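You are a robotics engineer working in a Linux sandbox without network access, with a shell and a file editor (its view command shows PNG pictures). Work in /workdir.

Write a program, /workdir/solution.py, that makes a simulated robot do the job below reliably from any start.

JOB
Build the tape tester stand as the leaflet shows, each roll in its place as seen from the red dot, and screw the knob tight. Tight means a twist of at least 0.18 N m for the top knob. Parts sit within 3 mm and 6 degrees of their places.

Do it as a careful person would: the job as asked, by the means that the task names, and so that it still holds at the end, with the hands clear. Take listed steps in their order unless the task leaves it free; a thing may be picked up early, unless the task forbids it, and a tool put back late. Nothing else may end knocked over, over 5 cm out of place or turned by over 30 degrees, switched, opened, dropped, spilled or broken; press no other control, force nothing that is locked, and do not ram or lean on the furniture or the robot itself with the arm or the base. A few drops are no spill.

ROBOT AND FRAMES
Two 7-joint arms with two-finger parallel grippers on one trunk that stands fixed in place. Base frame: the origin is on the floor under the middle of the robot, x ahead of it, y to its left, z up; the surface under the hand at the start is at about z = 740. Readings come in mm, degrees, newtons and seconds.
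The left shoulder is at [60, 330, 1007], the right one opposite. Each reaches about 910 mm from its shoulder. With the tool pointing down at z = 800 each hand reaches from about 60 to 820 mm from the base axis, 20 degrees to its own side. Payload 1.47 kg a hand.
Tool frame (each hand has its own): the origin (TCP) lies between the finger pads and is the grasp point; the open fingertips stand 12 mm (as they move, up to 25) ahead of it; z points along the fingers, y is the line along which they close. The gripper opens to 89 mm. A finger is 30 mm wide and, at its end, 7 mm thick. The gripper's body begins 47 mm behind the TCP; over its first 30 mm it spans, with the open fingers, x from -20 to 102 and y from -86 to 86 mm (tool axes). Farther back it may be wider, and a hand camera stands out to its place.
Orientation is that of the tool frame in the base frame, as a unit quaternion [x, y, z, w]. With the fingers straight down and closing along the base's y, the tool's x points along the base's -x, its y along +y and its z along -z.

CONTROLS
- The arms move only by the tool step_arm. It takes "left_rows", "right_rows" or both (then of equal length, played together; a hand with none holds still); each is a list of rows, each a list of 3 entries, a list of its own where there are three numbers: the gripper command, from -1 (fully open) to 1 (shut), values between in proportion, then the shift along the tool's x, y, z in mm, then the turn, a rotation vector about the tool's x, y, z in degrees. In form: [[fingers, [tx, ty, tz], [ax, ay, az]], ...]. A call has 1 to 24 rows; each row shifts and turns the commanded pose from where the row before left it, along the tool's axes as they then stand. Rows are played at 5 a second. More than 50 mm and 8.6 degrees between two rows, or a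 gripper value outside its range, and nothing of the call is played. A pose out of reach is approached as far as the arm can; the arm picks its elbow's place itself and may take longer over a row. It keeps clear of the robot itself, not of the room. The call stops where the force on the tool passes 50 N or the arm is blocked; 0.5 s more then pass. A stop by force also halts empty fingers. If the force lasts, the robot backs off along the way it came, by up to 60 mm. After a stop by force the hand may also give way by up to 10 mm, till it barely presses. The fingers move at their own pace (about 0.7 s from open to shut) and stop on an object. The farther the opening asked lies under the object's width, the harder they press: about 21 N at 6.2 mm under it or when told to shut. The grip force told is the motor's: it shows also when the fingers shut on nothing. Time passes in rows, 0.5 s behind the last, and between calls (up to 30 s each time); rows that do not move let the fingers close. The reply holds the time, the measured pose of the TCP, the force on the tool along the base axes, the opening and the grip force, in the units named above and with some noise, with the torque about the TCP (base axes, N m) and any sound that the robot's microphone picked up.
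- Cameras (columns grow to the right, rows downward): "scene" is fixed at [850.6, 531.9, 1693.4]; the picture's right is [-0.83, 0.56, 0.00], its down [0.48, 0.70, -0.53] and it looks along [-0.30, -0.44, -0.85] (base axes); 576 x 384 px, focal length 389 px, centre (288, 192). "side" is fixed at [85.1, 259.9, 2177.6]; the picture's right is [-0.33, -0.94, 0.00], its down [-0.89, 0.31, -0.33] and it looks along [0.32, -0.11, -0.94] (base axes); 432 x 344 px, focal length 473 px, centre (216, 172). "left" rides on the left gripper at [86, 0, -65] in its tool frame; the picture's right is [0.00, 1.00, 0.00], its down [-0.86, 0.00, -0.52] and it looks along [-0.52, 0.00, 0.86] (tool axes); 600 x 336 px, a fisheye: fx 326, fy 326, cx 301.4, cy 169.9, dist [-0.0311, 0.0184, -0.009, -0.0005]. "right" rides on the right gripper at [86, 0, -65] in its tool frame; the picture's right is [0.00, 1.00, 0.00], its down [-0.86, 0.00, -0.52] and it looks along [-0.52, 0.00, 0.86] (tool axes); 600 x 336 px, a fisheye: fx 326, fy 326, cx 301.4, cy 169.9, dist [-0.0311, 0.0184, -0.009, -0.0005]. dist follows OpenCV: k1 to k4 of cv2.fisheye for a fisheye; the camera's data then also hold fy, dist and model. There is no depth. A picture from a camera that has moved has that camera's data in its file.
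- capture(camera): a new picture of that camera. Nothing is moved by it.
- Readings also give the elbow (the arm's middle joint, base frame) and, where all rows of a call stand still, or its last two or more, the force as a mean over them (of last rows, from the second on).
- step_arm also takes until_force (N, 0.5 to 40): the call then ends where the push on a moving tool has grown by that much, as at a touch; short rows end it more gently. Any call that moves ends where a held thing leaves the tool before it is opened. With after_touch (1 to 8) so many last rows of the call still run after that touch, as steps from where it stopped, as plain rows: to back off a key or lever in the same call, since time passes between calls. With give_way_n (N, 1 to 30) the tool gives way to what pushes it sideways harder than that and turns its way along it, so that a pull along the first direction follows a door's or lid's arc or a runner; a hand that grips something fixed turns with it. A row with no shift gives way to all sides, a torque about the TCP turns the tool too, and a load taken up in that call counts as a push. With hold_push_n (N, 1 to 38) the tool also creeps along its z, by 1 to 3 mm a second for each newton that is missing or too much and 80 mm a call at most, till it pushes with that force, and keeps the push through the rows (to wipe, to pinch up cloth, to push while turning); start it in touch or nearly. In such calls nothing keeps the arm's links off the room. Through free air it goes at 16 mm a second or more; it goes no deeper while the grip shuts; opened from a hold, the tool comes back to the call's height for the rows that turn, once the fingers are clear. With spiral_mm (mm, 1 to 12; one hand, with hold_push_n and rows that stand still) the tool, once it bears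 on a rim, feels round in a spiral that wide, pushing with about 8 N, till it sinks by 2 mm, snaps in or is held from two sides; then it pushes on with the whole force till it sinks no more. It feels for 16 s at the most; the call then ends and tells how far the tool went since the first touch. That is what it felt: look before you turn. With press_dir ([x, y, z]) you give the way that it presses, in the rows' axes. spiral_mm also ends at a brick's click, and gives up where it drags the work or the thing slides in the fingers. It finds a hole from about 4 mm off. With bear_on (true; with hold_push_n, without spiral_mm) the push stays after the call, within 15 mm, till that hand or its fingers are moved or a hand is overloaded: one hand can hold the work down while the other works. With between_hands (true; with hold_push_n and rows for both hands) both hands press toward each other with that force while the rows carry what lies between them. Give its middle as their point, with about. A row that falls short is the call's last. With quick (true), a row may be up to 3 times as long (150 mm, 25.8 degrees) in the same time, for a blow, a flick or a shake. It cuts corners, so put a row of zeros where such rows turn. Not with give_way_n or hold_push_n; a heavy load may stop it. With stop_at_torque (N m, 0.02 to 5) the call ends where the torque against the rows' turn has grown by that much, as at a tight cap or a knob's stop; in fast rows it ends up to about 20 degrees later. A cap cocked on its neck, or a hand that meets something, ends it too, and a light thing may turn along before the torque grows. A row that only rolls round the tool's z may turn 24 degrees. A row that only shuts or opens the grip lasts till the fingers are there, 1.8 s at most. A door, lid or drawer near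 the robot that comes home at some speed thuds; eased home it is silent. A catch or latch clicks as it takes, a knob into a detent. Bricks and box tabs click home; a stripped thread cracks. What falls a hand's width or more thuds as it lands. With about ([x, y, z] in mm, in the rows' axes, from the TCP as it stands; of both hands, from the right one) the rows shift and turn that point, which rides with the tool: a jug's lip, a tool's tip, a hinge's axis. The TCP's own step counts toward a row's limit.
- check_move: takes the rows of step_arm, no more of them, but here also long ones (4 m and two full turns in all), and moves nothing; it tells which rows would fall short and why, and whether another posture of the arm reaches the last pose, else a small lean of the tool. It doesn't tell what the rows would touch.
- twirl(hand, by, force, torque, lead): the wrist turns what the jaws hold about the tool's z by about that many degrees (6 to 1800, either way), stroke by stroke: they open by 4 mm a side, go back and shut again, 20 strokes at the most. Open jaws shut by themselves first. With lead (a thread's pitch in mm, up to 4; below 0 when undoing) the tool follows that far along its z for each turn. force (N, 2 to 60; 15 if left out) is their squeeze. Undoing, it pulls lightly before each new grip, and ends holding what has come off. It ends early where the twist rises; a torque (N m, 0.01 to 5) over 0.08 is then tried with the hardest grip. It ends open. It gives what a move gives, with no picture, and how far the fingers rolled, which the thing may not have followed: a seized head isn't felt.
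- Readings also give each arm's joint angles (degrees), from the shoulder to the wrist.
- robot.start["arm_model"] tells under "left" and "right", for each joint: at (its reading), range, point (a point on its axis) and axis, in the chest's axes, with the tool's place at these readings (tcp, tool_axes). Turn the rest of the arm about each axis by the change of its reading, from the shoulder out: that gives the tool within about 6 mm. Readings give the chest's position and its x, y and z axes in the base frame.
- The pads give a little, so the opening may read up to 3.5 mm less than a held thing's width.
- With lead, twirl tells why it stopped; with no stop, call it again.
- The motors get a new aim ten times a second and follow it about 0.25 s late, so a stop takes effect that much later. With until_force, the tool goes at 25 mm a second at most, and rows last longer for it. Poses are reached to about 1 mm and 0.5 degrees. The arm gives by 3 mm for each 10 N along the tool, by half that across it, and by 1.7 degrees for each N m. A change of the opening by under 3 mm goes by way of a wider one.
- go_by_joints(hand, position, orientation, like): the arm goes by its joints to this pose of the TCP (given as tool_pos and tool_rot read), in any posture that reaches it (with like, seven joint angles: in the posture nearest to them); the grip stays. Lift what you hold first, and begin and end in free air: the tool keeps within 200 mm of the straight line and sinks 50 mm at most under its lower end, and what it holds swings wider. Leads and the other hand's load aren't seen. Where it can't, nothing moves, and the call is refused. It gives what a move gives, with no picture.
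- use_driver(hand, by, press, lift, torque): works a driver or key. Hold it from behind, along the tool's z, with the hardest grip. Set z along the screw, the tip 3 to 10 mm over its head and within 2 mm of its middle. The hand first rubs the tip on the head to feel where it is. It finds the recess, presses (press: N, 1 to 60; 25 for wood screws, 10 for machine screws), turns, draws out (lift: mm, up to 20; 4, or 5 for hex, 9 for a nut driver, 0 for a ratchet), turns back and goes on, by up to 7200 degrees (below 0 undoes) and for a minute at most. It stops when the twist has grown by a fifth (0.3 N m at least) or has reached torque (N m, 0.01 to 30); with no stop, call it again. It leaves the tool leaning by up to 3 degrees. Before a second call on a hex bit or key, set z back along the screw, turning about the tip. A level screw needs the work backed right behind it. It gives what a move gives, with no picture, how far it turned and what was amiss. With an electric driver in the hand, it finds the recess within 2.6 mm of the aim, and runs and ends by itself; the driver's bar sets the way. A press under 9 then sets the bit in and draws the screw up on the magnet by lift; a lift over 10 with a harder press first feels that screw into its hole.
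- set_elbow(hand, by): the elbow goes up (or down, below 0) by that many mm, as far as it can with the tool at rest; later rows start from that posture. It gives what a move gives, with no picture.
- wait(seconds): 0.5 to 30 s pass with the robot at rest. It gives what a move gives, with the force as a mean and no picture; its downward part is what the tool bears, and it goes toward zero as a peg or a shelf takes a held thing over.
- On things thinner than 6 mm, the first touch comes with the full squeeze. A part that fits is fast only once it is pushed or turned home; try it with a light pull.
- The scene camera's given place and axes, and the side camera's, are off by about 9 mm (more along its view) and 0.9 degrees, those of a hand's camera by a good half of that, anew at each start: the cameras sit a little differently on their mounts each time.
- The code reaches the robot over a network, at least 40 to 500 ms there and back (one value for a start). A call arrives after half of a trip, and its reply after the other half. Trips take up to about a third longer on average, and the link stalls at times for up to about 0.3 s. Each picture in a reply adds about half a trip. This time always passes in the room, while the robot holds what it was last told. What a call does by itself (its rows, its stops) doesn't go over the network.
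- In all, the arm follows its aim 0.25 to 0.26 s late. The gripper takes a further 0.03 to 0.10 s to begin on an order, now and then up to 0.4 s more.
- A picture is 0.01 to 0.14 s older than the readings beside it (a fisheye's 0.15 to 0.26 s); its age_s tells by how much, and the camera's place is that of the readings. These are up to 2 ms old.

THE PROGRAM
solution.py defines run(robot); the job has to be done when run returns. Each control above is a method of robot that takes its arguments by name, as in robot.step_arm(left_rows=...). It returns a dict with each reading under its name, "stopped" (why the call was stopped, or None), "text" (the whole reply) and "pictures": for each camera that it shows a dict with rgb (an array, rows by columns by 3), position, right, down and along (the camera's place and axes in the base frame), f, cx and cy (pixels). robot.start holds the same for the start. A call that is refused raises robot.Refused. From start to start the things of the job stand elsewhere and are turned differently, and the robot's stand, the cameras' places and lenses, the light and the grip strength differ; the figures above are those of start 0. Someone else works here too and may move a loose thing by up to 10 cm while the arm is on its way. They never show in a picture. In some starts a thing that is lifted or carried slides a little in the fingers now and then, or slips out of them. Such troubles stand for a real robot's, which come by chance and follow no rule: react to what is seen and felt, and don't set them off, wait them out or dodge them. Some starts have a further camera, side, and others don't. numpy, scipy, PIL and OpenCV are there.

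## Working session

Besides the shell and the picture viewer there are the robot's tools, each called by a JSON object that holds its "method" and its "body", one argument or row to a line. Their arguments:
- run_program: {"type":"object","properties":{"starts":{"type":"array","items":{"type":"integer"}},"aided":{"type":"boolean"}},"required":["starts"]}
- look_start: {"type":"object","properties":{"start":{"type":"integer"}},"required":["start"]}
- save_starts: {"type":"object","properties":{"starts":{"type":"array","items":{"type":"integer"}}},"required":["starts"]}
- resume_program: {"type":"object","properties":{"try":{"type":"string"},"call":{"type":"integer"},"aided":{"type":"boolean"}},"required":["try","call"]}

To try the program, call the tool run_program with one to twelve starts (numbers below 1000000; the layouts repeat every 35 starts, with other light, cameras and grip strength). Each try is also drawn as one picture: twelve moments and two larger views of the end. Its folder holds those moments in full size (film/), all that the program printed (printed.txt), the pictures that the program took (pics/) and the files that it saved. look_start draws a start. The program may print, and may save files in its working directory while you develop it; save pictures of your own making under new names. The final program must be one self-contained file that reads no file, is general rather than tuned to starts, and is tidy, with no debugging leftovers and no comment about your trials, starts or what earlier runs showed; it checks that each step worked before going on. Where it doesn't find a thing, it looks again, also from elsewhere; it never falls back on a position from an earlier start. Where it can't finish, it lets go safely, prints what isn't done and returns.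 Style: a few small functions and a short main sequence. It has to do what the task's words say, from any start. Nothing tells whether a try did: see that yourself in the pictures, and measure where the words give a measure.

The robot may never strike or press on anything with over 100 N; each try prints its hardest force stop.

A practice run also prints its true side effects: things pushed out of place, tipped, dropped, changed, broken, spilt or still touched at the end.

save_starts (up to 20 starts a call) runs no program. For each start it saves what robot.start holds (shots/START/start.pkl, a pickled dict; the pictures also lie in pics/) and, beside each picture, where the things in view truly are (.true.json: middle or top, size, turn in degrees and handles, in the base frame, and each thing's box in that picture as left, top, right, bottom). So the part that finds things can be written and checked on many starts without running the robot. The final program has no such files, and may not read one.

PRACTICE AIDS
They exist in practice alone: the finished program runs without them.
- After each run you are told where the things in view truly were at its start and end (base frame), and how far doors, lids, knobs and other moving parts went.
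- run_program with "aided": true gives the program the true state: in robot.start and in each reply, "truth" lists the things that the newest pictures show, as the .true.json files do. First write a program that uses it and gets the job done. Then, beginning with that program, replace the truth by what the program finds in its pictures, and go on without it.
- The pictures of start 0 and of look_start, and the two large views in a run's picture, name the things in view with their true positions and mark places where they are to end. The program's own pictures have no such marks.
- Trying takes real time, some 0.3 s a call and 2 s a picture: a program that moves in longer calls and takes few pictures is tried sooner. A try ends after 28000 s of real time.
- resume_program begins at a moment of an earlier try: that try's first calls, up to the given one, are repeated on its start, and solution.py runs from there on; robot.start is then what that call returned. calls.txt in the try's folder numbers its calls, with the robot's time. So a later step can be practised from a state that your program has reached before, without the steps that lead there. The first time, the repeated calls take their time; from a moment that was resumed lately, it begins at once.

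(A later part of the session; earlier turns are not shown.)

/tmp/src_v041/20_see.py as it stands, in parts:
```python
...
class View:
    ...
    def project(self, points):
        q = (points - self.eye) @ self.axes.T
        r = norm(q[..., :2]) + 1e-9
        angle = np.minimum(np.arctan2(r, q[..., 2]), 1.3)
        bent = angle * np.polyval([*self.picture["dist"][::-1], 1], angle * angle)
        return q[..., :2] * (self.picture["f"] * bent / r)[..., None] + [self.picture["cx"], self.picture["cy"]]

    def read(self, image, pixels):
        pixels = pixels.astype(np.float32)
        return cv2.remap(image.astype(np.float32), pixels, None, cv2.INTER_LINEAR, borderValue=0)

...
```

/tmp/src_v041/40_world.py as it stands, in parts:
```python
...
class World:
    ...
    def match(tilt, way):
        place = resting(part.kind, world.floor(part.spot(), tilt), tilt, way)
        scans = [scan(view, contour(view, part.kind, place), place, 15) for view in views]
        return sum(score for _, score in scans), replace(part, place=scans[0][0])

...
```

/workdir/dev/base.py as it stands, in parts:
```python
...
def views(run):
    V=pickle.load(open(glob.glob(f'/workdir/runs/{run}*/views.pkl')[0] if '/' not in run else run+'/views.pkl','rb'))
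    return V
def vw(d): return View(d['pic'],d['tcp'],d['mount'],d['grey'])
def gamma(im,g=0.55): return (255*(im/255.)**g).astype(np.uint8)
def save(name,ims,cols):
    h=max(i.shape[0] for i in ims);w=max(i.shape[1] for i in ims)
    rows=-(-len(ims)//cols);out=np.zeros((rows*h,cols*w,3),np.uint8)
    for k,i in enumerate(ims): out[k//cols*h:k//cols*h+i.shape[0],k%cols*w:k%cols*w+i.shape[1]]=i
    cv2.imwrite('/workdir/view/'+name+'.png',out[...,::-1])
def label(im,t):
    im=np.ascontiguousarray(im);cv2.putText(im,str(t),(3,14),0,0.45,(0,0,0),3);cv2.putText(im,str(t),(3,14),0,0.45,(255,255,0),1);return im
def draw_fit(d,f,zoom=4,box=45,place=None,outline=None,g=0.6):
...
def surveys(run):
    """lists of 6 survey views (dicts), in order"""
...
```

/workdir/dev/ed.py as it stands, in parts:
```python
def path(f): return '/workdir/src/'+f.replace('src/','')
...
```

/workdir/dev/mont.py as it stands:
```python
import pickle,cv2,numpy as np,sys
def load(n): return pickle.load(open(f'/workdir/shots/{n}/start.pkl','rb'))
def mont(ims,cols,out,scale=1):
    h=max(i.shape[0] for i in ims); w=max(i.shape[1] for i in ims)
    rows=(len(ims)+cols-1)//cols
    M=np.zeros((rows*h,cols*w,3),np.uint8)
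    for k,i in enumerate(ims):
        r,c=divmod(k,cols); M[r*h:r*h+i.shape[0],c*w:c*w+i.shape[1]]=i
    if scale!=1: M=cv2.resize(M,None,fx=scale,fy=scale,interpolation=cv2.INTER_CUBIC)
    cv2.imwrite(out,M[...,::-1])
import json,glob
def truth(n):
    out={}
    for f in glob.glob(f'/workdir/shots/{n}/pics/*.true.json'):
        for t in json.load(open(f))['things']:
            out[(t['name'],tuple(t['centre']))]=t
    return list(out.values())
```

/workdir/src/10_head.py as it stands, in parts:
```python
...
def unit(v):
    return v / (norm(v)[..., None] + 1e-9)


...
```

View /workdir/view/a.png

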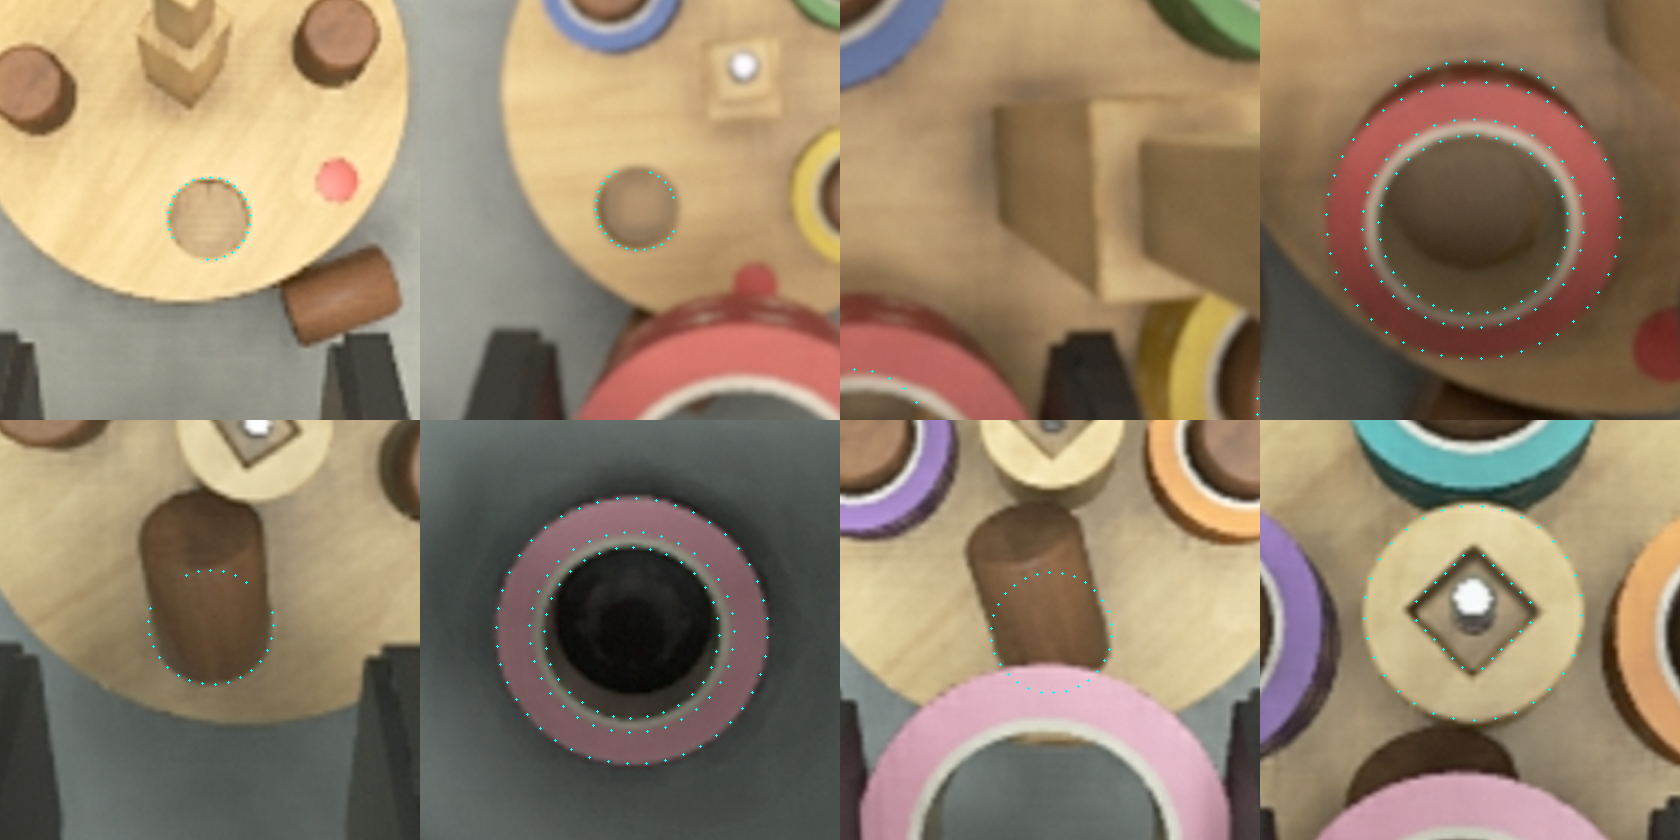

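```bash
cd /workdir && for s in 15 18; do echo "=== $s"; grep -nE 'LETGO|^VIA|TROUBLE|TIPPED|^STEP' runs/042_start$s/log.txt | cut -c1-150 | tail -62; done
```

```text
=== 15
232:STEP peg 2 round 3 call 213
261:TIPPED peg [395. -40. 757.] 90 137 1.0 0.26 3
265:TIPPED peg [271.  90. 739.] 89 0 0.59 0.15 3
267:VIA right [405. -50. 792. 137.  57.] tip_by -90 peg [395. -40. 757.] 90
322:STEP peg 3 round 0 call 293
355:STEP yellow 0 round 0 call 321
389:STEP green 1 round 0 call 349
422:STEP blue 2 round 0 call 376
456:STEP red 3 round 0 call 404
491:STEP shelf 0 round 0 call 433
525:STEP peg 0 round 0 call 463
557:STEP peg 1 round 0 call 490
573:VIA LETGO peg [354.   7. 985.   0.  25.] call 505
576:TROUBLE the peg has left the fingers
580:TROUBLE the peg is not seen in its place
581:STEP peg 1 round 1 call 510
611:TIPPED peg [271.  89. 739.] 88 1 1.0 0.34 1
640:TROUBLE the hand met something on its way
641:STEP peg 1 round 2 call 563
670:TIPPED peg [358.   7. 848.] 0 0 1.0 0.12 3
674:TIPPED peg [270.  88. 737.] 85 2 1.0 0.15 3
698:TROUBLE the hand met something on its way
699:STEP peg 1 round 3 call 613
727:TIPPED peg [363.  15. 848.] 91 62 0.75 0.15 3
731:TIPPED peg [271.  80. 737.] 94 190 0.38 0.09 3
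733:VIA left [354.  -0. 884.  62.  49.] tip_by -72 peg [363.  15. 848.] 91
745:TIPPED peg [357.   7. 849.] 0 0 1.0 0.22 4
746:VIA left [360.   8. 894. 200.  25.] tip_by 0 peg [357.   7. 849.] 0
759:TIPPED peg [359.   7. 846.] 0 0 0.59 0.16 4
803:STEP peg 2 round 0 call 698
825:VIA LETGO peg [400. -28. 973. -90.  25.] call 717
828:TROUBLE the peg has left the fingers
832:TROUBLE the peg is not seen in its place
833:STEP peg 2 round 1 call 722
865:TIPPED peg [271.  89. 739.] 89 2 1.0 0.34 1
879:TROUBLE the peg has left the fingers
881:STEP peg 2 round 2 call 768
913:TIPPED peg [271.  89. 740.] 89 2 1.0 0.34 1
924:TIPPED peg [ 372. -129.  739.] 89 130 1.0 0.3 1
925:VIA right [251.  89. 774.   2.  57.] tip_by -91 peg [271.  89. 740.] 89
971:TROUBLE the hand met something on its way
972:STEP peg 2 round 3 call 850
1010:TIPPED peg [ 372. -129.  739.] 89 130 0.98 0.29 1
1033:TROUBLE the hand met something on its way
1034:STEP peg 2 round 4 call 908
1084:TROUBLE the hand met something on its way
1085:STEP peg 2 round 5 call 959
1133:TROUBLE the hand met something on its way
1134:STEP peg 2 round 6 call 1008
1162:TIPPED peg [390. -35. 847.] 88 5 0.75 0.2 3
1166:TIPPED peg [ 373. -129.  738.] 88 129 1.0 0.21 3
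1190:TROUBLE the hand met something on its way
1191:STEP peg 2 round 7 call 1057
1228:TIPPED peg [ 371. -129.  737.] 86 128 0.98 0.26 1
1253:TROUBLE the hand met something on its way
1254:STEP peg 2 round 8 call 1116
1302:TROUBLE the hand met something on its way
1303:STEP peg 2 round 9 call 1165
1332:TIPPED peg [390. -35. 847.] 88 4 0.73 0.21 3
1336:TIPPED peg [ 373. -128.  738.] 87 129 1.0 0.23 3
1362:TROUBLE the hand met something on its way
1363:TROUBLE it did not work out
=== 18
499:STEP shelf 0 round 0 call 436
530:STEP peg 0 round 0 call 463
557:VIA LETGO peg [466. -58. 906.  10.  -0.] call 484
560:TROUBLE the peg has left the fingers
564:TROUBLE the peg is not seen in its place
565:STEP peg 0 round 1 call 489
588:TIPPED peg [471. -52. 838.] 45 57 0.27 0.22 3
592:TIPPED peg [ 602. -152.  738.] 87 168 0.77 0.25 3
594:VIA left [472. -51. 881. 237.   5.] tip_by -36 peg [471. -52. 838.] 45
606:TIPPED peg [478. -56. 838.] 45 1 0.57 0.18 4
607:VIA right [478. -76. 881.  91.  57.] tip_by 0 peg [478. -56. 838.] 45
624:TROUBLE the fingers did not get the peg
625:STEP peg 0 round 2 call 537
648:TIPPED peg [468. -53. 838.] 46 41 0.64 0.24 3
652:TIPPED peg [ 601. -152.  739.] 88 168 0.77 0.28 3
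654:VIA left [470. -51. 884. 221.  25.] tip_by -46 peg [468. -53. 838.] 46
663:VIA left [474. -50. 881. 205.  21.] tip_by -49 peg [472. -51. 836.] 49
716:STEP peg 1 round 0 call 616
740:VIA LETGO peg [522. -64. 930. -50.  25.] call 637
743:TROUBLE the peg has left the fingers
747:STEP peg 2 round 0 call 642
757:TIPPED peg [ 562. -147.  734.] 80 107 0.75 0.16 1
758:TROUBLE no hand can get at the peg
759:STEP peg 2 round 1 call 648
780:TIPPED peg [ 602. -152.  739.] 88 169 0.79 0.29 3
793:TIPPED peg [ 563. -147.  736.] 84 107 0.71 0.12 1
794:TROUBLE no hand can get at the peg
795:STEP peg 2 round 2 call 678
818:TIPPED peg [ 602. -152.  739.] 88 169 0.75 0.28 3
831:TIPPED peg [ 563. -147.  735.] 81 107 0.68 0.13 1
832:TROUBLE no hand can get at the peg
833:STEP peg 2 round 3 call 710
856:TIPPED peg [ 602. -152.  739.] 89 168 0.86 0.27 3
860:TIPPED peg [ 565. -148.  740.] 89 108 0.91 0.31 3
865:TROUBLE no hand can get at the peg
866:STEP peg 2 round 4 call 734
889:TIPPED peg [ 602. -152.  739.] 88 168 0.8 0.27 3
902:TIPPED peg [ 566. -149.  736.] 83 112 0.77 0.14 1
903:TROUBLE no hand can get at the peg
904:STEP peg 2 round 5 call 766
935:TIPPED peg [ 563. -147.  736.] 84 108 0.7 0.13 1
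945:TIPPED peg [ 602. -151.  739.] 88 166 0.73 0.18 1
946:TROUBLE no hand can get at the peg
947:STEP peg 2 round 6 call 803
970:TIPPED peg [ 602. -152.  739.] 88 167 0.8 0.26 3
974:TIPPED peg [ 565. -148.  739.] 89 108 0.93 0.31 3
978:TIPPED peg [ 988. -357.  740.] 90 83 0.45 0.04 3
980:TROUBLE no hand can get at the peg
981:STEP peg 2 round 7 call 827
1004:TIPPED peg [ 602. -152.  738.] 87 169 0.84 0.29 3
1017:TIPPED peg [ 563. -148.  738.] 87 108 0.59 0.14 1
1018:TROUBLE no hand can get at the peg
1019:STEP peg 2 round 8 call 859
1042:TIPPED peg [ 602. -152.  738.] 87 169 0.75 0.28 3
1055:TIPPED peg [ 563. -148.  737.] 85 107 0.66 0.11 1
1056:TROUBLE no hand can get at the peg
1057:STEP peg 2 round 9 call 891
1080:TIPPED peg [ 602. -152.  739.] 89 168 0.91 0.27 3
1084:TIPPED peg [ 564. -148.  739.] 89 108 0.91 0.31 3
1086:VIA right [ 571. -168.  774.  108.   57.] tip_by -91 peg [ 564. -148.  739.] 89
1097:TROUBLE the hand met something on its way
1098:TROUBLE it did not work out
```

```bash
cd /workdir && cat > /tmp/v1.py <<'E'
exec(open('/workdir/dev/base.py').read())
import sys
# usage: run:survey_index ... -> crop about the stand from the survey views
def around(d,c,zoom=3,box=60,g=0.8):
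    v=vw(d); px=v.project(np.array(c,float)[None])[0]
    im=gamma(cv2.resize(np.ascontiguousarray(v.picture['rgb']),None,fx=zoom,fy=zoom,interpolation=cv2.INTER_CUBIC),g)
    c=np.clip(px,box,[600-box,336-box]).astype(int)
    return im[(c[1]-box)*zoom:(c[1]+box)*zoom,(c[0]-box)*zoom:(c[0]+box)*zoom]
ims=[]
for run,k,c in (('042_start15',-1,(395,-20,850)),('042_start15',-2,(395,-20,850)),('042_start18',-1,(560,-110,780))):
    S=surveys('/workdir/runs/'+run)[k]
    best=sorted(S,key=lambda d:-unit(vw(d).eye-np.array(c))[2])[:4]
    for d in best: ims.append(label(around(d,c,3,70),f"{run[4:]} v{d['i']}"))
save('a',ims,4)
E
python /tmp/v1.py; sed -n 1303,1362p runs/042_start15/log.txt | cut -c1-170 | grep -v '^#.*go_b\|wait'
```

```text
STEP peg 2 round 9 call 1165
#1166 2561.7 r step  at [395.3 -37.7 985.7  80.   24.9] e [-0.6  0.4  0.7] w 25.5/28.0 F [-0.3, 0.3, -0.3]  
#1169 2574.1 r step {'until_force': 4} at [395.2 198.3 814.8  20.1  24.8] e [-1.  -0.5 -0.6] w 25.5/27.8 F [-0.2, 0.5, 0.0]  
#1170 2577.4 r step {'until_force': 3} at [394.4 198.8 785.5  20.   24.9] e [-1.8 -0.  12.1] w 25.5/28.2 F [0.5, -0.5, 0.0] TOUCH 
#1171 2578.8 r step  at [395.  197.9 785.6  20.   24.9] e [ 0.6 -0.9  0.1] w 35.7/0.1 F [-0.9, 0.6, 0.6]  
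#1172 2580.8 r step  at [395.3 197.9 820.8  20.   24.9] e [ 0.9 -0.9  0.3] w 35.7/0.1 F [0.1, 0.6, -0.3]  
#1173 2583.6 r step  at [394.9 197.8 984.4  20.1  24.8] e [ 0.5 -1.  -0.6] w 35.7/0.1 F [0.4, 0.1, 0.8]  
#1176 2589.5 l step  at [ 349.9  600.3 1099.8   -0.    -0.1] e [-0.1  0.3 -0.2] w 88.6/0.1 F [0.6, 0.3, 1.1]  
#1177 2591.1 r step  at [ 380.  -330.1 1150.1   -0.     0.1] e [ 0.  -0.1  0.1] w 88.7/0.1 F [0.6, 0.0, 0.1]  
   fit v210 find_stand [408.4   9.3 833.5   0.    0.   29.6] d [ 0.33  1.14  0.    0.    0.   -0.36] q 0.87
   fit v210 identify [388.6 -40.  838.6   0.    0.    0. ] d [-8.89 -8.46  0.11  0.    0.    0.  ] q 0.59
   fit v210 identify [393.8 -30.  838.8   0.    0.    0. ] d [-3.66  1.54  0.3   0.    0.    0.  ] q 0.32
   fit v210 identify [371.4 -36.3 859.9  -6.5  87.9   4.2] d [ 0.34 -0.54 -1.45 -6.52 -2.13  4.16] q 0.73
TIPPED peg [390. -35. 847.] 88 4 0.73 0.21 3
   fit v210 identify [ 376.5 -123.   740.     0.     0.     0. ] d [-2.76 10.15  0.    0.    0.    0.  ] q 0.50
   fit v210 identify [ 377.  -136.4  740.     0.     0.     0. ] d [-2.3  -3.19  0.    0.    0.    0.  ] q 0.30
   fit v210 identify [ 384.8 -143.   750.8  -67.3  -55.1  129.4] d [-1.61 -0.11 -2.15 -0.43  5.16 -2.63] q 1.00
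TIPPED peg [ 373. -128.  738.] 87 129 1.0 0.23 3
STOCK [798.5 -39.  740. ] 2.0 [('orange', 587, 13, 740), ('teal', 670, 6, 740), ('purple', 583, -454, 740), ('pink', 638, -237, 744), ('peg', 399, 200, 740), ('knob', 724
#1198 2631.8 l step  at [ 744.9  389.6 1104.9    0.3   27. ] e [-0.1 -0.4 -0.1] w 43.5/0.1 F [-0.7, 1.3, 0.1]  
#1201 2643.5 l step {'until_force': 4} at [396.8 209.  829.8 -80.   43.2] e [-0.2 -0.3  0.3] w 43.3/0.1 F [0.0, -0.5, 0.2]  
   fit v215 sight [398.4 201.  740.    0.    0.  -21.4] d [-0.13  0.62  0.    0.    0.    0.  ] q 1.00
#1204 2647.0 l step {'until_force': 4} at [396.9 209.3 824.8 -80.1  43.2] e [ 0.1 -0.6  0.3] w 44.3/0.1 F [0.3, 0.5, 0.0]  
#1205 2649.6 l step {'until_force': 4} at [397.2 208.8 784.2 -80.1  43.2] e [ 0.4 -1.1 -0.3] w 43.3/0.2 F [0.1, 0.7, -0.1]  
   fit v216 sight [398.7 201.1 740.    0.    0.  -21.4] d [0.27 0.06 0.   0.   0.   0.  ] q 1.00
#1208 2653.7 l step  at [397.4 209.  784.3 -80.   43.1] e [ 0.6 -0.9 -0.2] w 25.9/28.4 F [-0.4, -0.6, -0.2]  
#1209 2655.6 l step  at [396.8 209.8 828.7 -80.   43. ] e [-0.  -0.1 -0.8] w 25.9/27.8 F [0.0, 0.2, -0.2]  
#1210 2658.3 l step  at [396.7 209.9 985.4 -80.   43.1] e [-0.1  0.   0.4] w 25.9/28.0 F [-0.6, 0.0, 0.4]  
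   fit v217 check_hold [226.9 109.9 941.1  -0.    0.  108.4] d [-0.13  0.16  0.07 -0.    0.    0.  ] q 1.00
   fit v217 check_hold [226.7 109.7 941.1  -0.4   0.3 108.4] d [-0.37 -0.06  0.09 -0.41  0.34  0.  ] q 1.00
   fit v217 find_stand [408.    7.7 833.5   0.    0.   29.8] d [-0.43 -1.69  0.    0.    0.    0.16] q 0.77
#1217 2675.3 l step {'until_force': 4} at [387.4 -36.6 918.3  50.2  42.8] e [-4.   4.3 18.5] w 25.9/28.4 F [0.8, 0.0, 0.7] TOUCH 
TROUBLE the hand met something on its way
```

View /workdir/view/a.png

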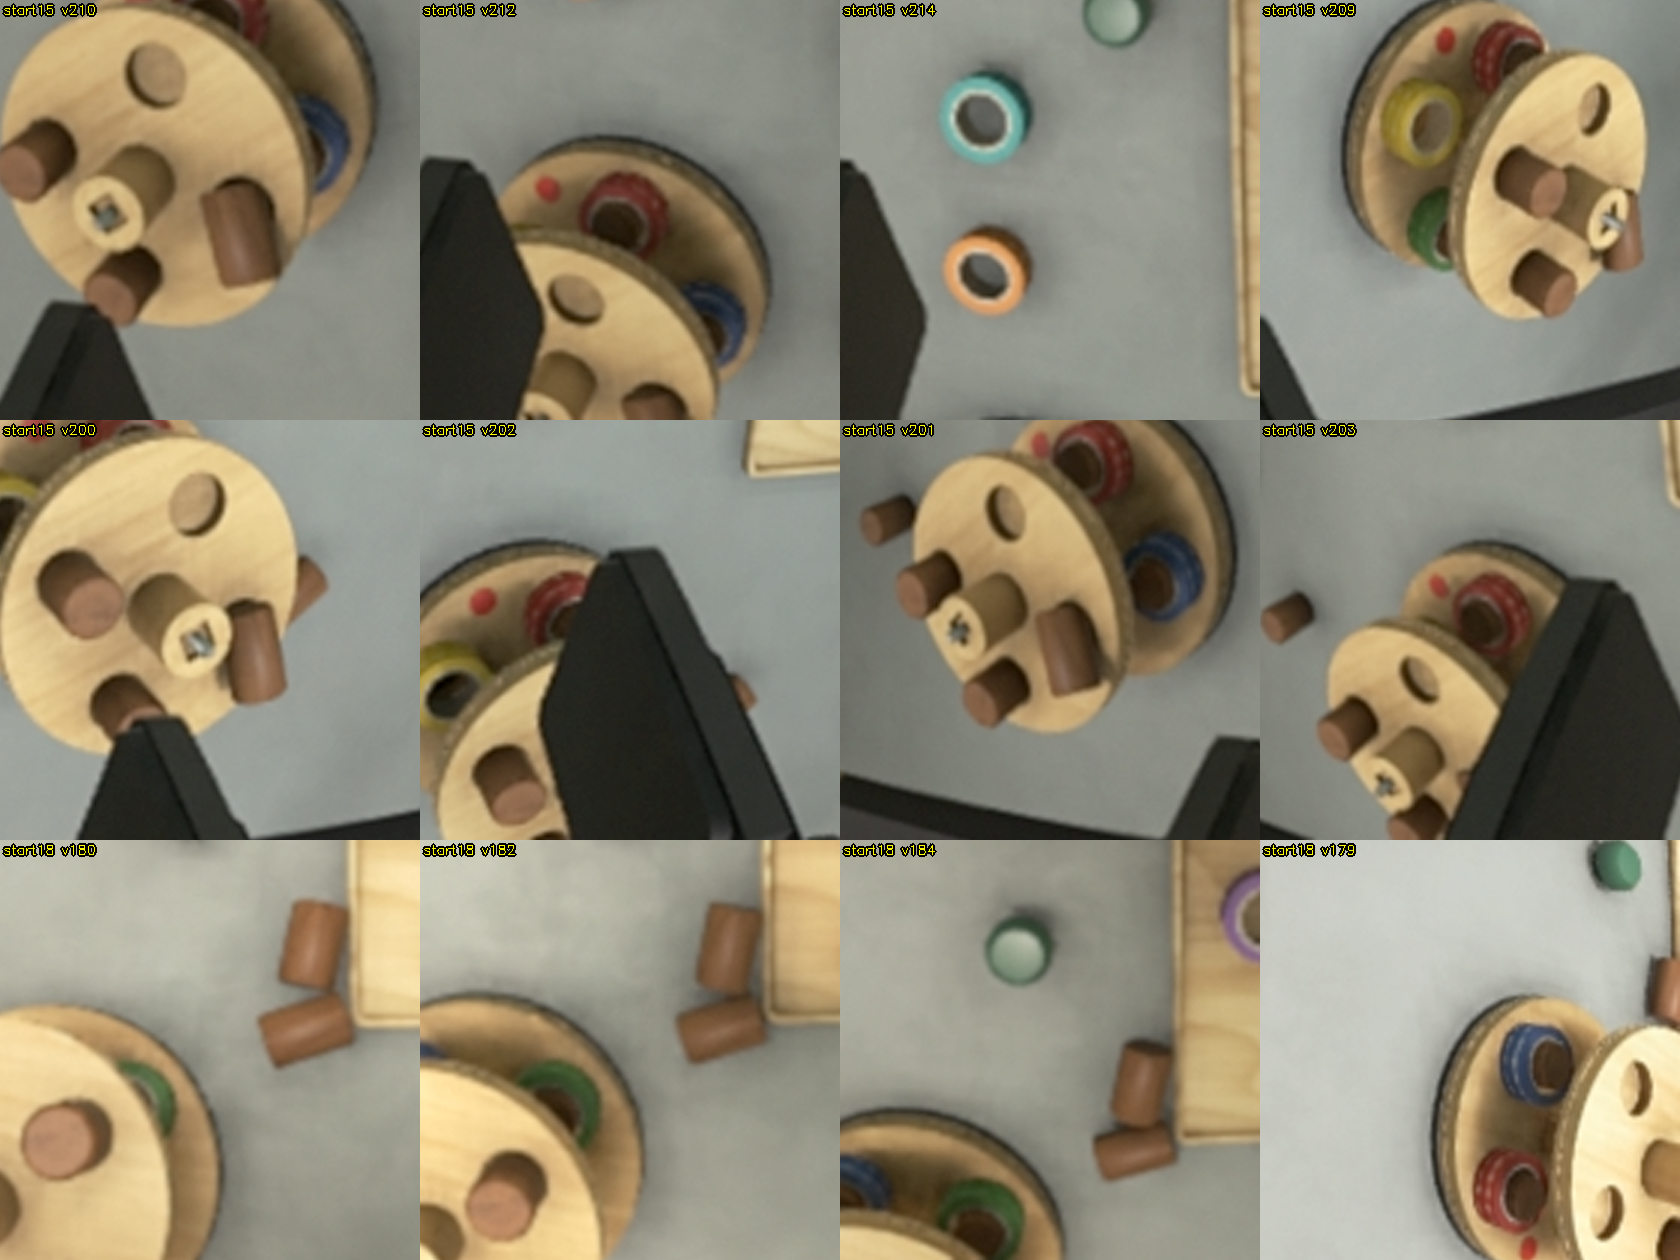

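```bash
cd /workdir && cat > /tmp/s1.py <<'E'
exec(open('/workdir/dev/base.py').read())
import re,os
ims=[]
for run in sorted(glob.glob('/workdir/runs/0[34]*_start*')):
    if not os.path.exists(run+'/log.txt') or not os.path.exists(run+'/views.pkl'): continue
    L=open(run+'/log.txt').read().split('\n'); V=None
    for i,l in enumerate(L):
        m=re.match(r'TROUBLE the (\w+) has left',l)
        if not m: continue
        for j in range(i+1,min(i+7,len(L))):
            if L[j].startswith('TROUBLE'): break
            f=re.match(r'\s+fit v(\d+) seat_part',L[j])
            if f and L[j+1].startswith('STEP'):
                V=V or views(run); d=V[int(f[1])]; ff=d['fits'][-1]
                print(run[-11:],m[1],L[j][:100]); ims.append(label(draw_fit(d,ff,3,50,g=0.8),f"{run[-11:]} q{ff['share']:.2f}"))
save('a',ims,5)
E
python /tmp/s1.py; for s in 12 14 20 21; do echo "=== $s"; grep -nE 'LETGO|^VIA|TROUBLE|TIPPED|^STEP' runs/042_start$s/log.txt | cut -c1-130 | awk '/STEP.*round 0/{h=$0;next} {if(h)print h; h=""; print}' | head -70; done
```

```text
/041_start6 peg    fit v142 seat_part [552.8   1.6 838.9   0.    0.    0. ] d [-2.16 -1.97  0.15  0.    0.    0.  ] 
/041_start7 peg    fit v22 seat_part [595.2 -81.8 752.    0.    0.    0. ] d [ 0.12 -0.51 -1.99  0.    0.    0.  ] q
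042_start13 peg    fit v63 seat_part [521.2  71.  754.3   0.    0.    0. ] d [0.37 1.26 0.29 0.   0.   0.  ] q 1.00
042_start15 peg    fit v14 seat_part [418.5  61.4 754.    0.    0.    0. ] d [-1.17  1.21 -0.04  0.    0.    0.  ] q
042_start17 peg    fit v97 seat_part [536.7 154.9 837.8   0.    0.    0. ] d [-0.43  0.39 -0.82  0.    0.    0.  ] q
042_start18 peg    fit v122 seat_part [524.9 -66.9 838.4   0.    0.    0. ] d [-0.65  0.17  0.34  0.    0.    0.  ] 
042_start23 peg    fit v118 seat_part [504.7 -26.6 838.4   0.    0.    0. ] d [ 1.96 -1.6  -0.42  0.    0.    0.  ] 
=== 12
109:STEP peg 1 round 0 call 96
132:VIA LETGO peg [479. 137. 881.  50.  25.] call 116
135:TROUBLE the peg has left the fingers
139:TROUBLE the peg is not seen in its place
140:STEP peg 1 round 1 call 121
162:TIPPED peg [296.  70. 738.] 92 -11 0.32 0.15 3
196:STEP peg 2 round 0 call 172
213:VIA LETGO peg [ 496.  235.  985. -120.   25.] call 188
216:TROUBLE the peg has left the fingers
220:TROUBLE the peg is not seen in its place
221:STEP peg 2 round 1 call 193
242:TIPPED peg [296.  71. 739.] 92 -10 0.29 0.18 3
260:TIPPED peg [520. 195. 764.] 0 0 1.0 0.16 3
264:TIPPED peg [465. 234. 754.] 0 0 0.68 0.11 3
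266:VIA left [521. 196. 808. 230.  12.] tip_by 0 peg [520. 195. 764.] 0
278:TIPPED peg [519. 196. 758.] 0 0 0.41 0.14 4
284:TROUBLE the peg is not where it was
285:STEP peg 2 round 2 call 245
307:TIPPED peg [521. 195. 764.] 0 0 1.0 0.16 3
311:TIPPED peg [465. 234. 754.] 0 0 0.72 0.11 3
313:VIA left [521. 196. 808. 230.  12.] tip_by 0 peg [521. 195. 764.] 0
325:TIPPED peg [519. 195. 760.] 0 0 0.41 0.13 4
333:TROUBLE the fingers did not get the peg
334:STEP peg 2 round 3 call 282
356:TIPPED peg [298.  58. 740.] 90 10 0.95 0.35 3
374:TIPPED peg [296.  44. 737.] 95 34 0.7 0.15 3
392:TIPPED peg [520. 195. 754.] 0 0 1.0 0.15 3
396:TIPPED peg [465. 234. 754.] 0 0 0.72 0.12 3
398:VIA left [521. 200. 799. 260.  35.] tip_by 0 peg [520. 195. 754.] 0
407:VIA left [299.  64. 785. 260.  25.] tip_by 0 peg [299.  61. 740.] 0
417:TIPPED peg [299.  57. 740.] 90 10 1.0 0.32 1
418:VIA left [498. 550. 784. 350.  12.] tip_by 0 peg [500. 550. 740.] 0
439:VIA left [374. 370. 785.  60.  25.] tip_by 0 peg [375. 373. 740.] 0
460:VIA left [434. 382. 785.  60.  25.] tip_by 0 peg [435. 385. 740.] 0
481:VIA left [457. 363. 785. 310.  25.] tip_by 0 peg [459. 360. 740.] 0
495:TROUBLE the peg has left the fingers
497:STEP peg 2 round 4 call 429
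517:TIPPED peg [443. 349. 740.] 90 49 1.0 0.35 3
538:TIPPED peg [519. 195. 754.] 0 0 1.0 0.15 3
542:TIPPED peg [464. 234. 754.] 0 0 0.68 0.12 3
544:VIA left [520. 196. 798. 240.  12.] tip_by 0 peg [519. 195. 754.] 0
556:TIPPED peg [520. 197. 754.] 0 0 0.32 0.13 4
557:TROUBLE the peg is not where it was
558:STEP peg 2 round 5 call 476
580:TIPPED peg [520. 195. 764.] 0 0 1.0 0.16 3
584:TIPPED peg [465. 234. 754.] 0 0 0.72 0.11 3
586:VIA left [523. 203. 809. 250.  43.] tip_by 0 peg [520. 195. 764.] 0
598:TIPPED peg [517. 193. 764.] 0 0 0.3 0.15 4
599:TROUBLE the peg is not where it was
600:STEP peg 2 round 6 call 507
622:TIPPED peg [298.  58. 740.] 90 11 0.98 0.33 3
640:TIPPED peg [443. 349. 740.] 90 49 1.0 0.35 3
644:TIPPED peg [298.  72. 740.] 90 170 0.3 0.13 3
662:TIPPED peg [519. 195. 754.] 0 0 1.0 0.16 3
666:TIPPED peg [465. 234. 754.] 0 0 0.72 0.11 3
668:VIA right [521. 193. 799. 130.  25.] tip_by 0 peg [519. 195. 754.] 0
681:TIPPED peg [514. 203. 753.] 0 0 0.38 0.15 4
687:TROUBLE the peg has shifted
688:STEP peg 2 round 7 call 579
711:TIPPED peg [298.  46. 739.] 91 37 0.55 0.15 3
729:TIPPED peg [520. 195. 764.] 0 0 1.0 0.16 3
733:TIPPED peg [465. 234. 754.] 0 0 0.68 0.11 3
735:VIA left [522. 194. 808. 350. -15.] tip_by 0 peg [520. 195. 764.] 0
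747:TIPPED peg [521. 194. 764.] 0 0 0.34 0.15 4
753:TROUBLE the peg is not where it was
754:STEP peg 2 round 8 call 633
776:TIPPED peg [519. 195. 754.] 0 0 1.0 0.16 3
780:TIPPED peg [464. 234. 754.] 0 0 0.72 0.11 3
782:VIA right [521. 190. 799. 110.  35.] tip_by 0 peg [519. 195. 754.] 0
794:TIPPED peg [519. 196. 764.] 0 0 0.57 0.16 4
=== 14
52:STEP peg 0 round 0 call 48
68:VIA LETGO peg [ 532.   27.  985. -120.   25.] call 63
71:TROUBLE the peg has left the fingers
75:TROUBLE the peg is not seen in its place
76:STEP peg 0 round 1 call 68
111:TROUBLE the peg has left the fingers
113:STEP peg 0 round 2 call 107
163:STEP peg 1 round 0 call 156
186:VIA LETGO peg [493.  28. 857. -50.  12.] call 176
189:TROUBLE the peg has left the fingers
193:TROUBLE the peg is not seen in its place
194:STEP peg 1 round 1 call 181
216:TIPPED peg [478.  -9. 763.] 91 31 0.57 0.25 3
218:VIA right [469.   7. 798. 301.  57.] tip_by 0 peg [478.  -9. 763.] 91
271:STEP peg 2 round 0 call 252
286:TROUBLE the peg has left the fingers
288:STEP peg 2 round 1 call 267
324:VIA LETGO peg [499. -20. 985. -40.  12.] call 306
327:TROUBLE the peg has left the fingers
331:TROUBLE the peg is not seen in its place
332:STEP peg 2 round 2 call 311
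354:TIPPED peg [468.  65. 740.] 90 52 0.89 0.26 3
372:TIPPED peg [496.  23. 764.] 0 0 0.64 0.16 3
390:TIPPED peg [469.  65. 739.] 89 53 0.77 0.17 3
424:STEP peg 3 round 0 call 398
435:TIPPED peg [386. 150. 739.] 89 16 1.0 0.3 1
458:VIA LETGO peg [513. -73. 829.  60.  25.] call 425
461:TROUBLE the peg has left the fingers
465:TROUBLE the peg is not seen in its place
466:STEP peg 3 round 1 call 430
489:TIPPED peg [513. -77. 754.] 45 273 0.8 0.25 3
493:TIPPED peg [469.  65. 739.] 91 52 0.79 0.16 3
511:TIPPED peg [513. -76. 754.] 45 273 0.8 0.25 3
515:TIPPED peg [469.  66. 739.] 92 52 0.91 0.26 3
533:TIPPED peg [514. -78. 754.] 45 272 0.82 0.28 3
537:TIPPED peg [496.  23. 764.] 0 0 0.61 0.16 3
541:TIPPED peg [ 672. -211.  744.] 92 95 1.0 0.21 3
548:TIPPED knob [911. 562. 741.] 110 271 0.53 0.02 3
552:TIPPED knob [909. 567. 735.] 75 5 0.51 0.02 3
554:VIA right [514. -92. 803. 452.  45.] tip_by -45 peg [514. -78. 754.] 45
573:TROUBLE the peg has left the fingers
575:STEP peg 3 round 2 call 509
596:TIPPED peg [468.  66. 740.] 90 52 0.89 0.23 3
600:TIPPED peg [392. -71. 738.] 87 42 0.86 0.22 3
618:TIPPED peg [496.  23. 764.] 0 0 0.68 0.16 3
622:TIPPED peg [ 672. -211.  744.] 93 95 0.98 0.2 3
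626:TIPPED peg [393. -71. 740.] 92 44 1.0 0.35 3
644:TIPPED peg [469.  65. 740.] 89 53 0.79 0.17 3
648:TIPPED peg [392. -71. 739.] 90 42 0.95 0.34 3
661:TIPPED peg [386. 150. 739.] 89 16 1.0 0.3 1
672:TIPPED peg [ 671. -211.  743.] 88 95 0.73 0.17 1
673:VIA left [397. 153. 777.  16. -35.] tip_by 89 peg [386. 150. 739.] 89
903:STEP peg 0 round 0 call 776
904:VIA left [385. -77. 776. 222. -31.] tip_by 72 peg [392. -71. 739.] 90
925:TROUBLE the peg has left the fingers
927:STEP peg 0 round 1 call 797
949:TIPPED peg [469.  65. 739.] 89 52 0.77 0.12 3
953:TIPPED peg [419. 218. 739.] 91 91 1.0 0.34 3
971:TIPPED peg [469.  65. 739.] 92 51 0.91 0.21 3
992:TIPPED knob [911. 562. 741.] 110 271 0.53 0.03 3
996:TIPPED knob [969. 562. 741.] 110 271 0.39 0.02 3
1009:TIPPED peg [418. 219. 739.] 90 91 1.0 0.26 1
1020:TIPPED peg [ 671. -210.  743.] 88 95 0.79 0.18 1
1034:TIPPED peg [468.  67. 738.] 87 50 0.96 0.3 1
1035:VIA left [418. 234. 774. 271.  57.] tip_by -90 peg [418. 219. 739.] 90
1091:STEP peg 1 round 0 call 932
1092:VIA left [485.  87. 774. 230.  57.] tip_by -87 peg [468.  67. 738.] 87
1146:STEP peg 2 round 0 call 980
1147:VIA right [ 669. -211.  779.  365.   13.] tip_by 0 peg [ 671. -210.  743.] 88
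1178:TIPPED peg [424. 124. 739.] 89 130 1.0 0.29 1
=== 20
108:STEP peg 1 round 0 call 95
135:VIA LETGO peg [590. -52. 836.  90.  25.] call 119
138:TROUBLE the peg has left the fingers
142:TROUBLE the peg is not seen in its place
143:STEP peg 1 round 1 call 124
164:TIPPED peg [584. -47. 754.] 45 180 0.79 0.26 3
166:VIA right [590. -47. 795. 180.  17.] tip_by 36 peg [584. -47. 754.] 45
452:STEP peg 0 round 0 call 389
477:VIA LETGO peg [516. -47. 939.  30.  25.] call 411
480:TROUBLE the peg has left the fingers
484:TROUBLE the peg is not seen in its place
485:STEP peg 0 round 1 call 416
508:TIPPED peg [523. -35. 839.] 45 88 0.91 0.22 3
510:VIA right [522. -54. 878.  88.  57.] tip_by 0 peg [523. -35. 839.] 45
540:TIPPED peg [ 422. -103.  739.] 91 151 1.0 0.26 1
607:STEP peg 2 round 0 call 523
618:TIPPED peg [747. 245. 744.] 91 -1 0.43 0.1 1
619:VIA right [404. -92. 774. 331.  57.] tip_by -90 peg [ 422. -103.  739.] 91
675:STEP peg 3 round 0 call 581
676:VIA left [733. 245. 781.  -1.  41.] tip_by -71 peg [747. 245. 744.] 91
689:TIPPED peg [737. 244. 744.] 90 0 0.48 0.11 1
696:TROUBLE the fingers did not get the peg
697:STEP peg 3 round 1 call 596
732:VIA LETGO peg [526.  34. 985. -60.  25.] call 634
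735:TROUBLE the peg has left the fingers
739:TROUBLE the peg is not seen in its place
740:STEP peg 3 round 2 call 639
761:TIPPED peg [528.  32. 848.] 0 0 0.93 0.28 3
763:VIA left [525.  40. 893. 290.  43.] tip_by 0 peg [528.  32. 848.] 0
781:TROUBLE the peg has left the fingers
783:STEP peg 3 round 3 call 679
979:STEP knob 0 round 0 call 847
1004:VIA LETGO knob [ 560.  -19.  960. -177.   -0.] call 866
1007:TROUBLE the knob has left the fingers
1009:STEP knob 0 round 1 call 869
1032:TIPPED knob [578. -10. 849.] 126 181 0.48 0.13 3
1050:TIPPED knob [575. -51. 849.] 93 305 0.56 0.1 3
1068:TIPPED knob [575. -27. 866.] 128 240 0.68 0.12 3
1070:TROUBLE no knob is in sight
1071:STEP knob 0 round 2 call 929
1094:TIPPED knob [576. -51. 849.] 91 130 0.49 0.11 3
1112:TIPPED knob [575. -26. 863.] 127 244 0.71 0.12 3
1130:TIPPED knob [577. -10. 849.] 127 179 0.57 0.13 3
1132:TROUBLE no knob is in sight
1133:STEP knob 0 round 3 call 989
1156:TIPPED knob [575. -18. 848.] 133 221 0.48 0.12 3
1174:TIPPED knob [575. -11. 849.] 129 181 0.61 0.12 3
1192:TIPPED knob [575. -51. 850.] 95 312 0.58 0.1 3
1194:TROUBLE no knob is in sight
1195:STEP knob 0 round 4 call 1049
1218:TIPPED knob [578. -10. 848.] 127 179 0.59 0.12 3
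1236:TIPPED knob [576. -51. 849.] 61 271 0.55 0.1 3
1254:TIPPED knob [575. -18. 849.] 132 228 0.54 0.12 3
1256:TROUBLE no knob is in sight
1257:STEP knob 0 round 5 call 1109
1280:TIPPED knob [575. -52. 849.] 93 307 0.52 0.11 3
1298:TIPPED knob [575. -26. 864.] 125 241 0.64 0.12 3
1316:TIPPED knob [578. -10. 849.] 127 181 0.48 0.12 3
1318:TROUBLE no knob is in sight
1319:STEP knob 0 round 6 call 1169
1342:TIPPED knob [575. -19. 849.] 134 223 0.48 0.12 3
1360:TIPPED knob [578. -10. 848.] 127 180 0.52 0.12 3
1364:TIPPED knob [935. 610. 740.] 61 88 0.25 0.01 3
1382:TIPPED knob [575. -51. 849.] 93 309 0.56 0.1 3
1384:TROUBLE no knob is in sight
1385:STEP knob 0 round 7 call 1229
1408:TIPPED knob [575. -11. 849.] 126 187 0.57 0.13 3
1426:TIPPED knob [575. -52. 850.] 92 123 0.49 0.11 3
1444:TIPPED knob [575. -26. 865.] 90 244 0.66 0.12 3
1446:TROUBLE no knob is in sight
=== 21
115:STEP peg 2 round 0 call 101
138:VIA LETGO peg [467. -32. 866.  -0.  25.] call 121
141:TROUBLE the peg has left the fingers
145:TROUBLE the peg is not seen in its place
146:STEP peg 2 round 1 call 126
200:TIPPED peg [477. -43. 754.] 45 314 0.5 0.13 3
234:STEP peg 3 round 0 call 214
258:VIA LETGO peg [ 547.  -17.  854. -170.   25.] call 235
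261:TROUBLE the peg has left the fingers
265:TROUBLE the peg is not seen in its place
266:STEP peg 3 round 1 call 240
525:STEP peg 0 round 0 call 473
535:TIPPED peg [641. -95. 736.] 83 82 0.82 0.2 1
598:STEP peg 2 round 0 call 532
599:VIA left [644. -75. 773. 262.  57.] tip_by -83 peg [641. -95. 736.] 83
639:VIA LETGO peg [ 516.   60.  985. -110.   25.] call 571
642:TROUBLE the peg has left the fingers
644:STEP peg 2 round 1 call 574
694:TIPPED peg [557. 372. 740.] 89 75 1.0 0.34 3
696:VIA right [553. 358. 774.  75.  57.] tip_by -91 peg [557. 372. 740.] 89
751:STEP peg 3 round 0 call 682
752:TROUBLE no peg is in sight
753:STEP peg 3 round 1 call 682
802:TROUBLE no peg is in sight
803:STEP peg 3 round 2 call 740
852:TROUBLE no peg is in sight
853:STEP peg 3 round 3 call 800
903:TROUBLE no peg is in sight
904:STEP peg 3 round 4 call 860
954:TROUBLE no peg is in sight
955:STEP peg 3 round 5 call 920
1004:TROUBLE no peg is in sight
1005:STEP peg 3 round 6 call 980
1055:TROUBLE no peg is in sight
1056:STEP peg 3 round 7 call 1040
1107:TROUBLE no peg is in sight
1108:STEP peg 3 round 8 call 1100
1157:TROUBLE no peg is in sight
1158:STEP peg 3 round 9 call 1160
1208:TROUBLE no peg is in sight
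1209:TROUBLE it did not work out
```

View /workdir/view/a.png

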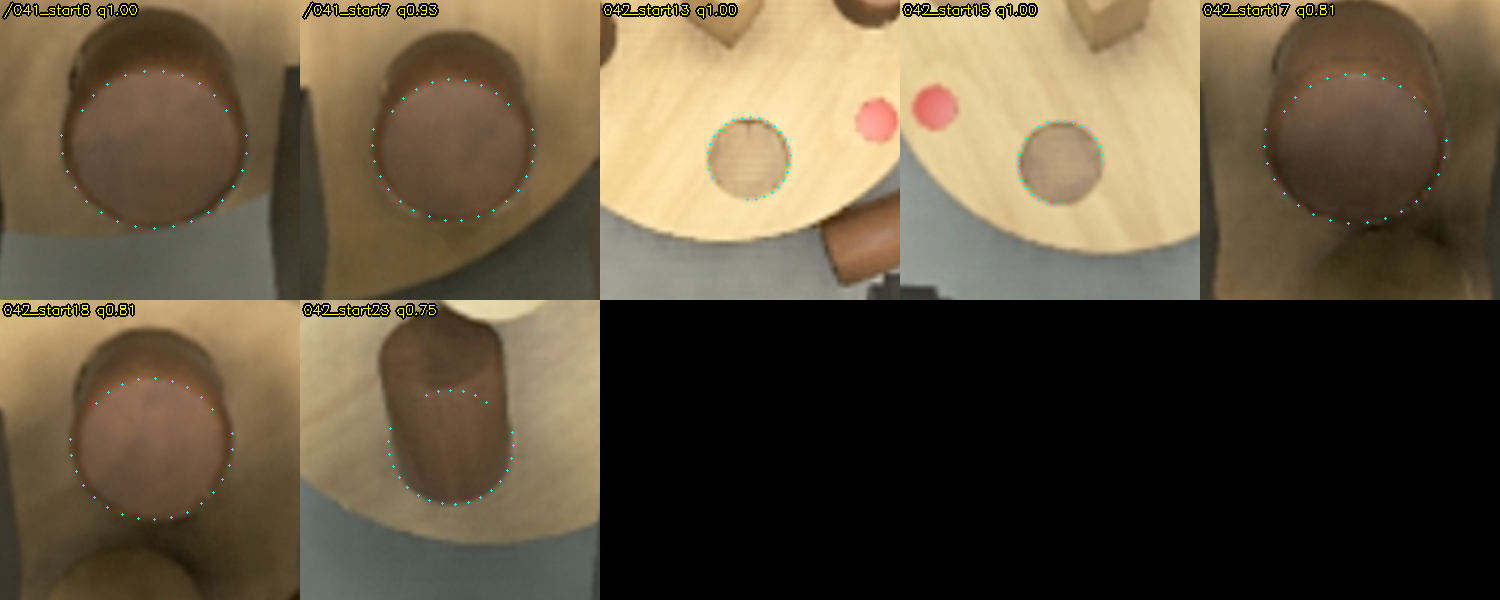

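```bash
cd /workdir; cat >> dev/base.py <<'E'
def around(d,c,zoom=3,box=60,g=0.8):
    v=vw(d); px=v.project(np.array(c,float)[None])[0]
    im=gamma(cv2.resize(np.ascontiguousarray(v.picture['rgb']),None,fx=zoom,fy=zoom,interpolation=cv2.INTER_CUBIC),g)
    c=np.clip(px,box,[600-box,336-box]).astype(int)
    return im[(c[1]-box)*zoom:(c[1]+box)*zoom,(c[0]-box)*zoom:(c[0]+box)*zoom]
E
cat > /tmp/v1.py <<'E'
exec(open('/workdir/dev/base.py').read())
ims=[]
for run,k,c in (('042_start20',-1,(560,-20,850)),('042_start20',-2,(560,-20,850)),('042_start12',3,(490,200,770))):
    S=surveys('/workdir/runs/'+run)[k]
    best=sorted(S,key=lambda d:-unit(vw(d).eye-np.array(c))[2])[:4]
    for d in best: ims.append(label(around(d,c,3,70),f"{run[4:]} v{d['i']}"))
save('a',ims,4)
E
python /tmp/v1.py; cat /tmp/c4.py; cat dev/t_stray.py | head -60
```

```text
exec(open('/workdir/dev/base.py').read())
from multiprocessing import Pool
import collections
C=pickle.load(open('/tmp/cases.pkl','rb'))
def ok(c,pl):
    d=attitude(pl)[:,2]@attitude(c['truth'])[:,2]; return (abs(d) if c['kind']=='peg' else d)>0.95
def job(c):
    w=World(Stand(c['w']['decks']),[],trays=c['w']['trays']); vs=[vw(d) for d in c['ds']]; t=time.time()
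    p,q,s=identify(w,vs,Part(c['kind'],np.r_[c['spot'],0,0,0],c['kind'])); return p.place,q,s,time.time()-t
with Pool(2) as P: R=P.map(job,C,chunksize=4)
print([(c['tag'],c['group'],round(norm(r[0][3:5]))) for c,r in zip(C,R) if c['truth'] is not None and not ok(c,r[0])],max(r[3] for r in R))
for g in sorted({(c['kind'],c['group'],c['truth'] is not None) for c in C}):
    for k,n in ((2,'score'),(1,'share')):
        sc=sorted(round(float(r[k]),2) for c,r in zip(C,R) if (c['kind'],c['group'],c['truth'] is not None)==g); print('   ',g,n,sc[:5],sc[-4:])
"""benchmark of stray perception: events = (run, survey views or hover view, world state, suspect)"""
exec(open('/workdir/dev/base.py').read())
import re,copy
def mkworld(S):
    W=dict(S["world"]); names=W.pop("wanted",None); W["right_limit"]=W.pop("right_wall",W.get("right_limit",-460))
    if "todo" not in W: W["todo"]=[(n,0) for n in names]
    return World(**W, stand=Stand(**S["stand"]), loose=[Part(**p) for p in S["loose"]])
def events(run):
    run='/workdir/runs/'+run; V=views(run); ST=pickle.load(open(run+'/states.pkl','rb')); sv=surveys(run); out=[]
    for n,S in enumerate(sv[1:]):
        cs=[c for c in ST if c<=S[0]['call']]
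        if not cs: continue
        w=mkworld(pickle.loads(ST[max(cs)])); nxt=min([c for c in ST if c>S[-1]['call']]+[1e9])
        fs=[f for d in S for f in d['fits'] if f['who'] in('find_stand','look_again')]
        if fs: w.stand.move_to(max(fs,key=lambda f:f['share'])['place'])
        deck=w.stand.decks[-1]
        near=[d for d in V if S[-1]['call']<d['call']<nxt and not d['hold'] and any(f['who'] in('sight','pick') for f in d['fits'])]
        out.append((w,S,near))
    return out
```

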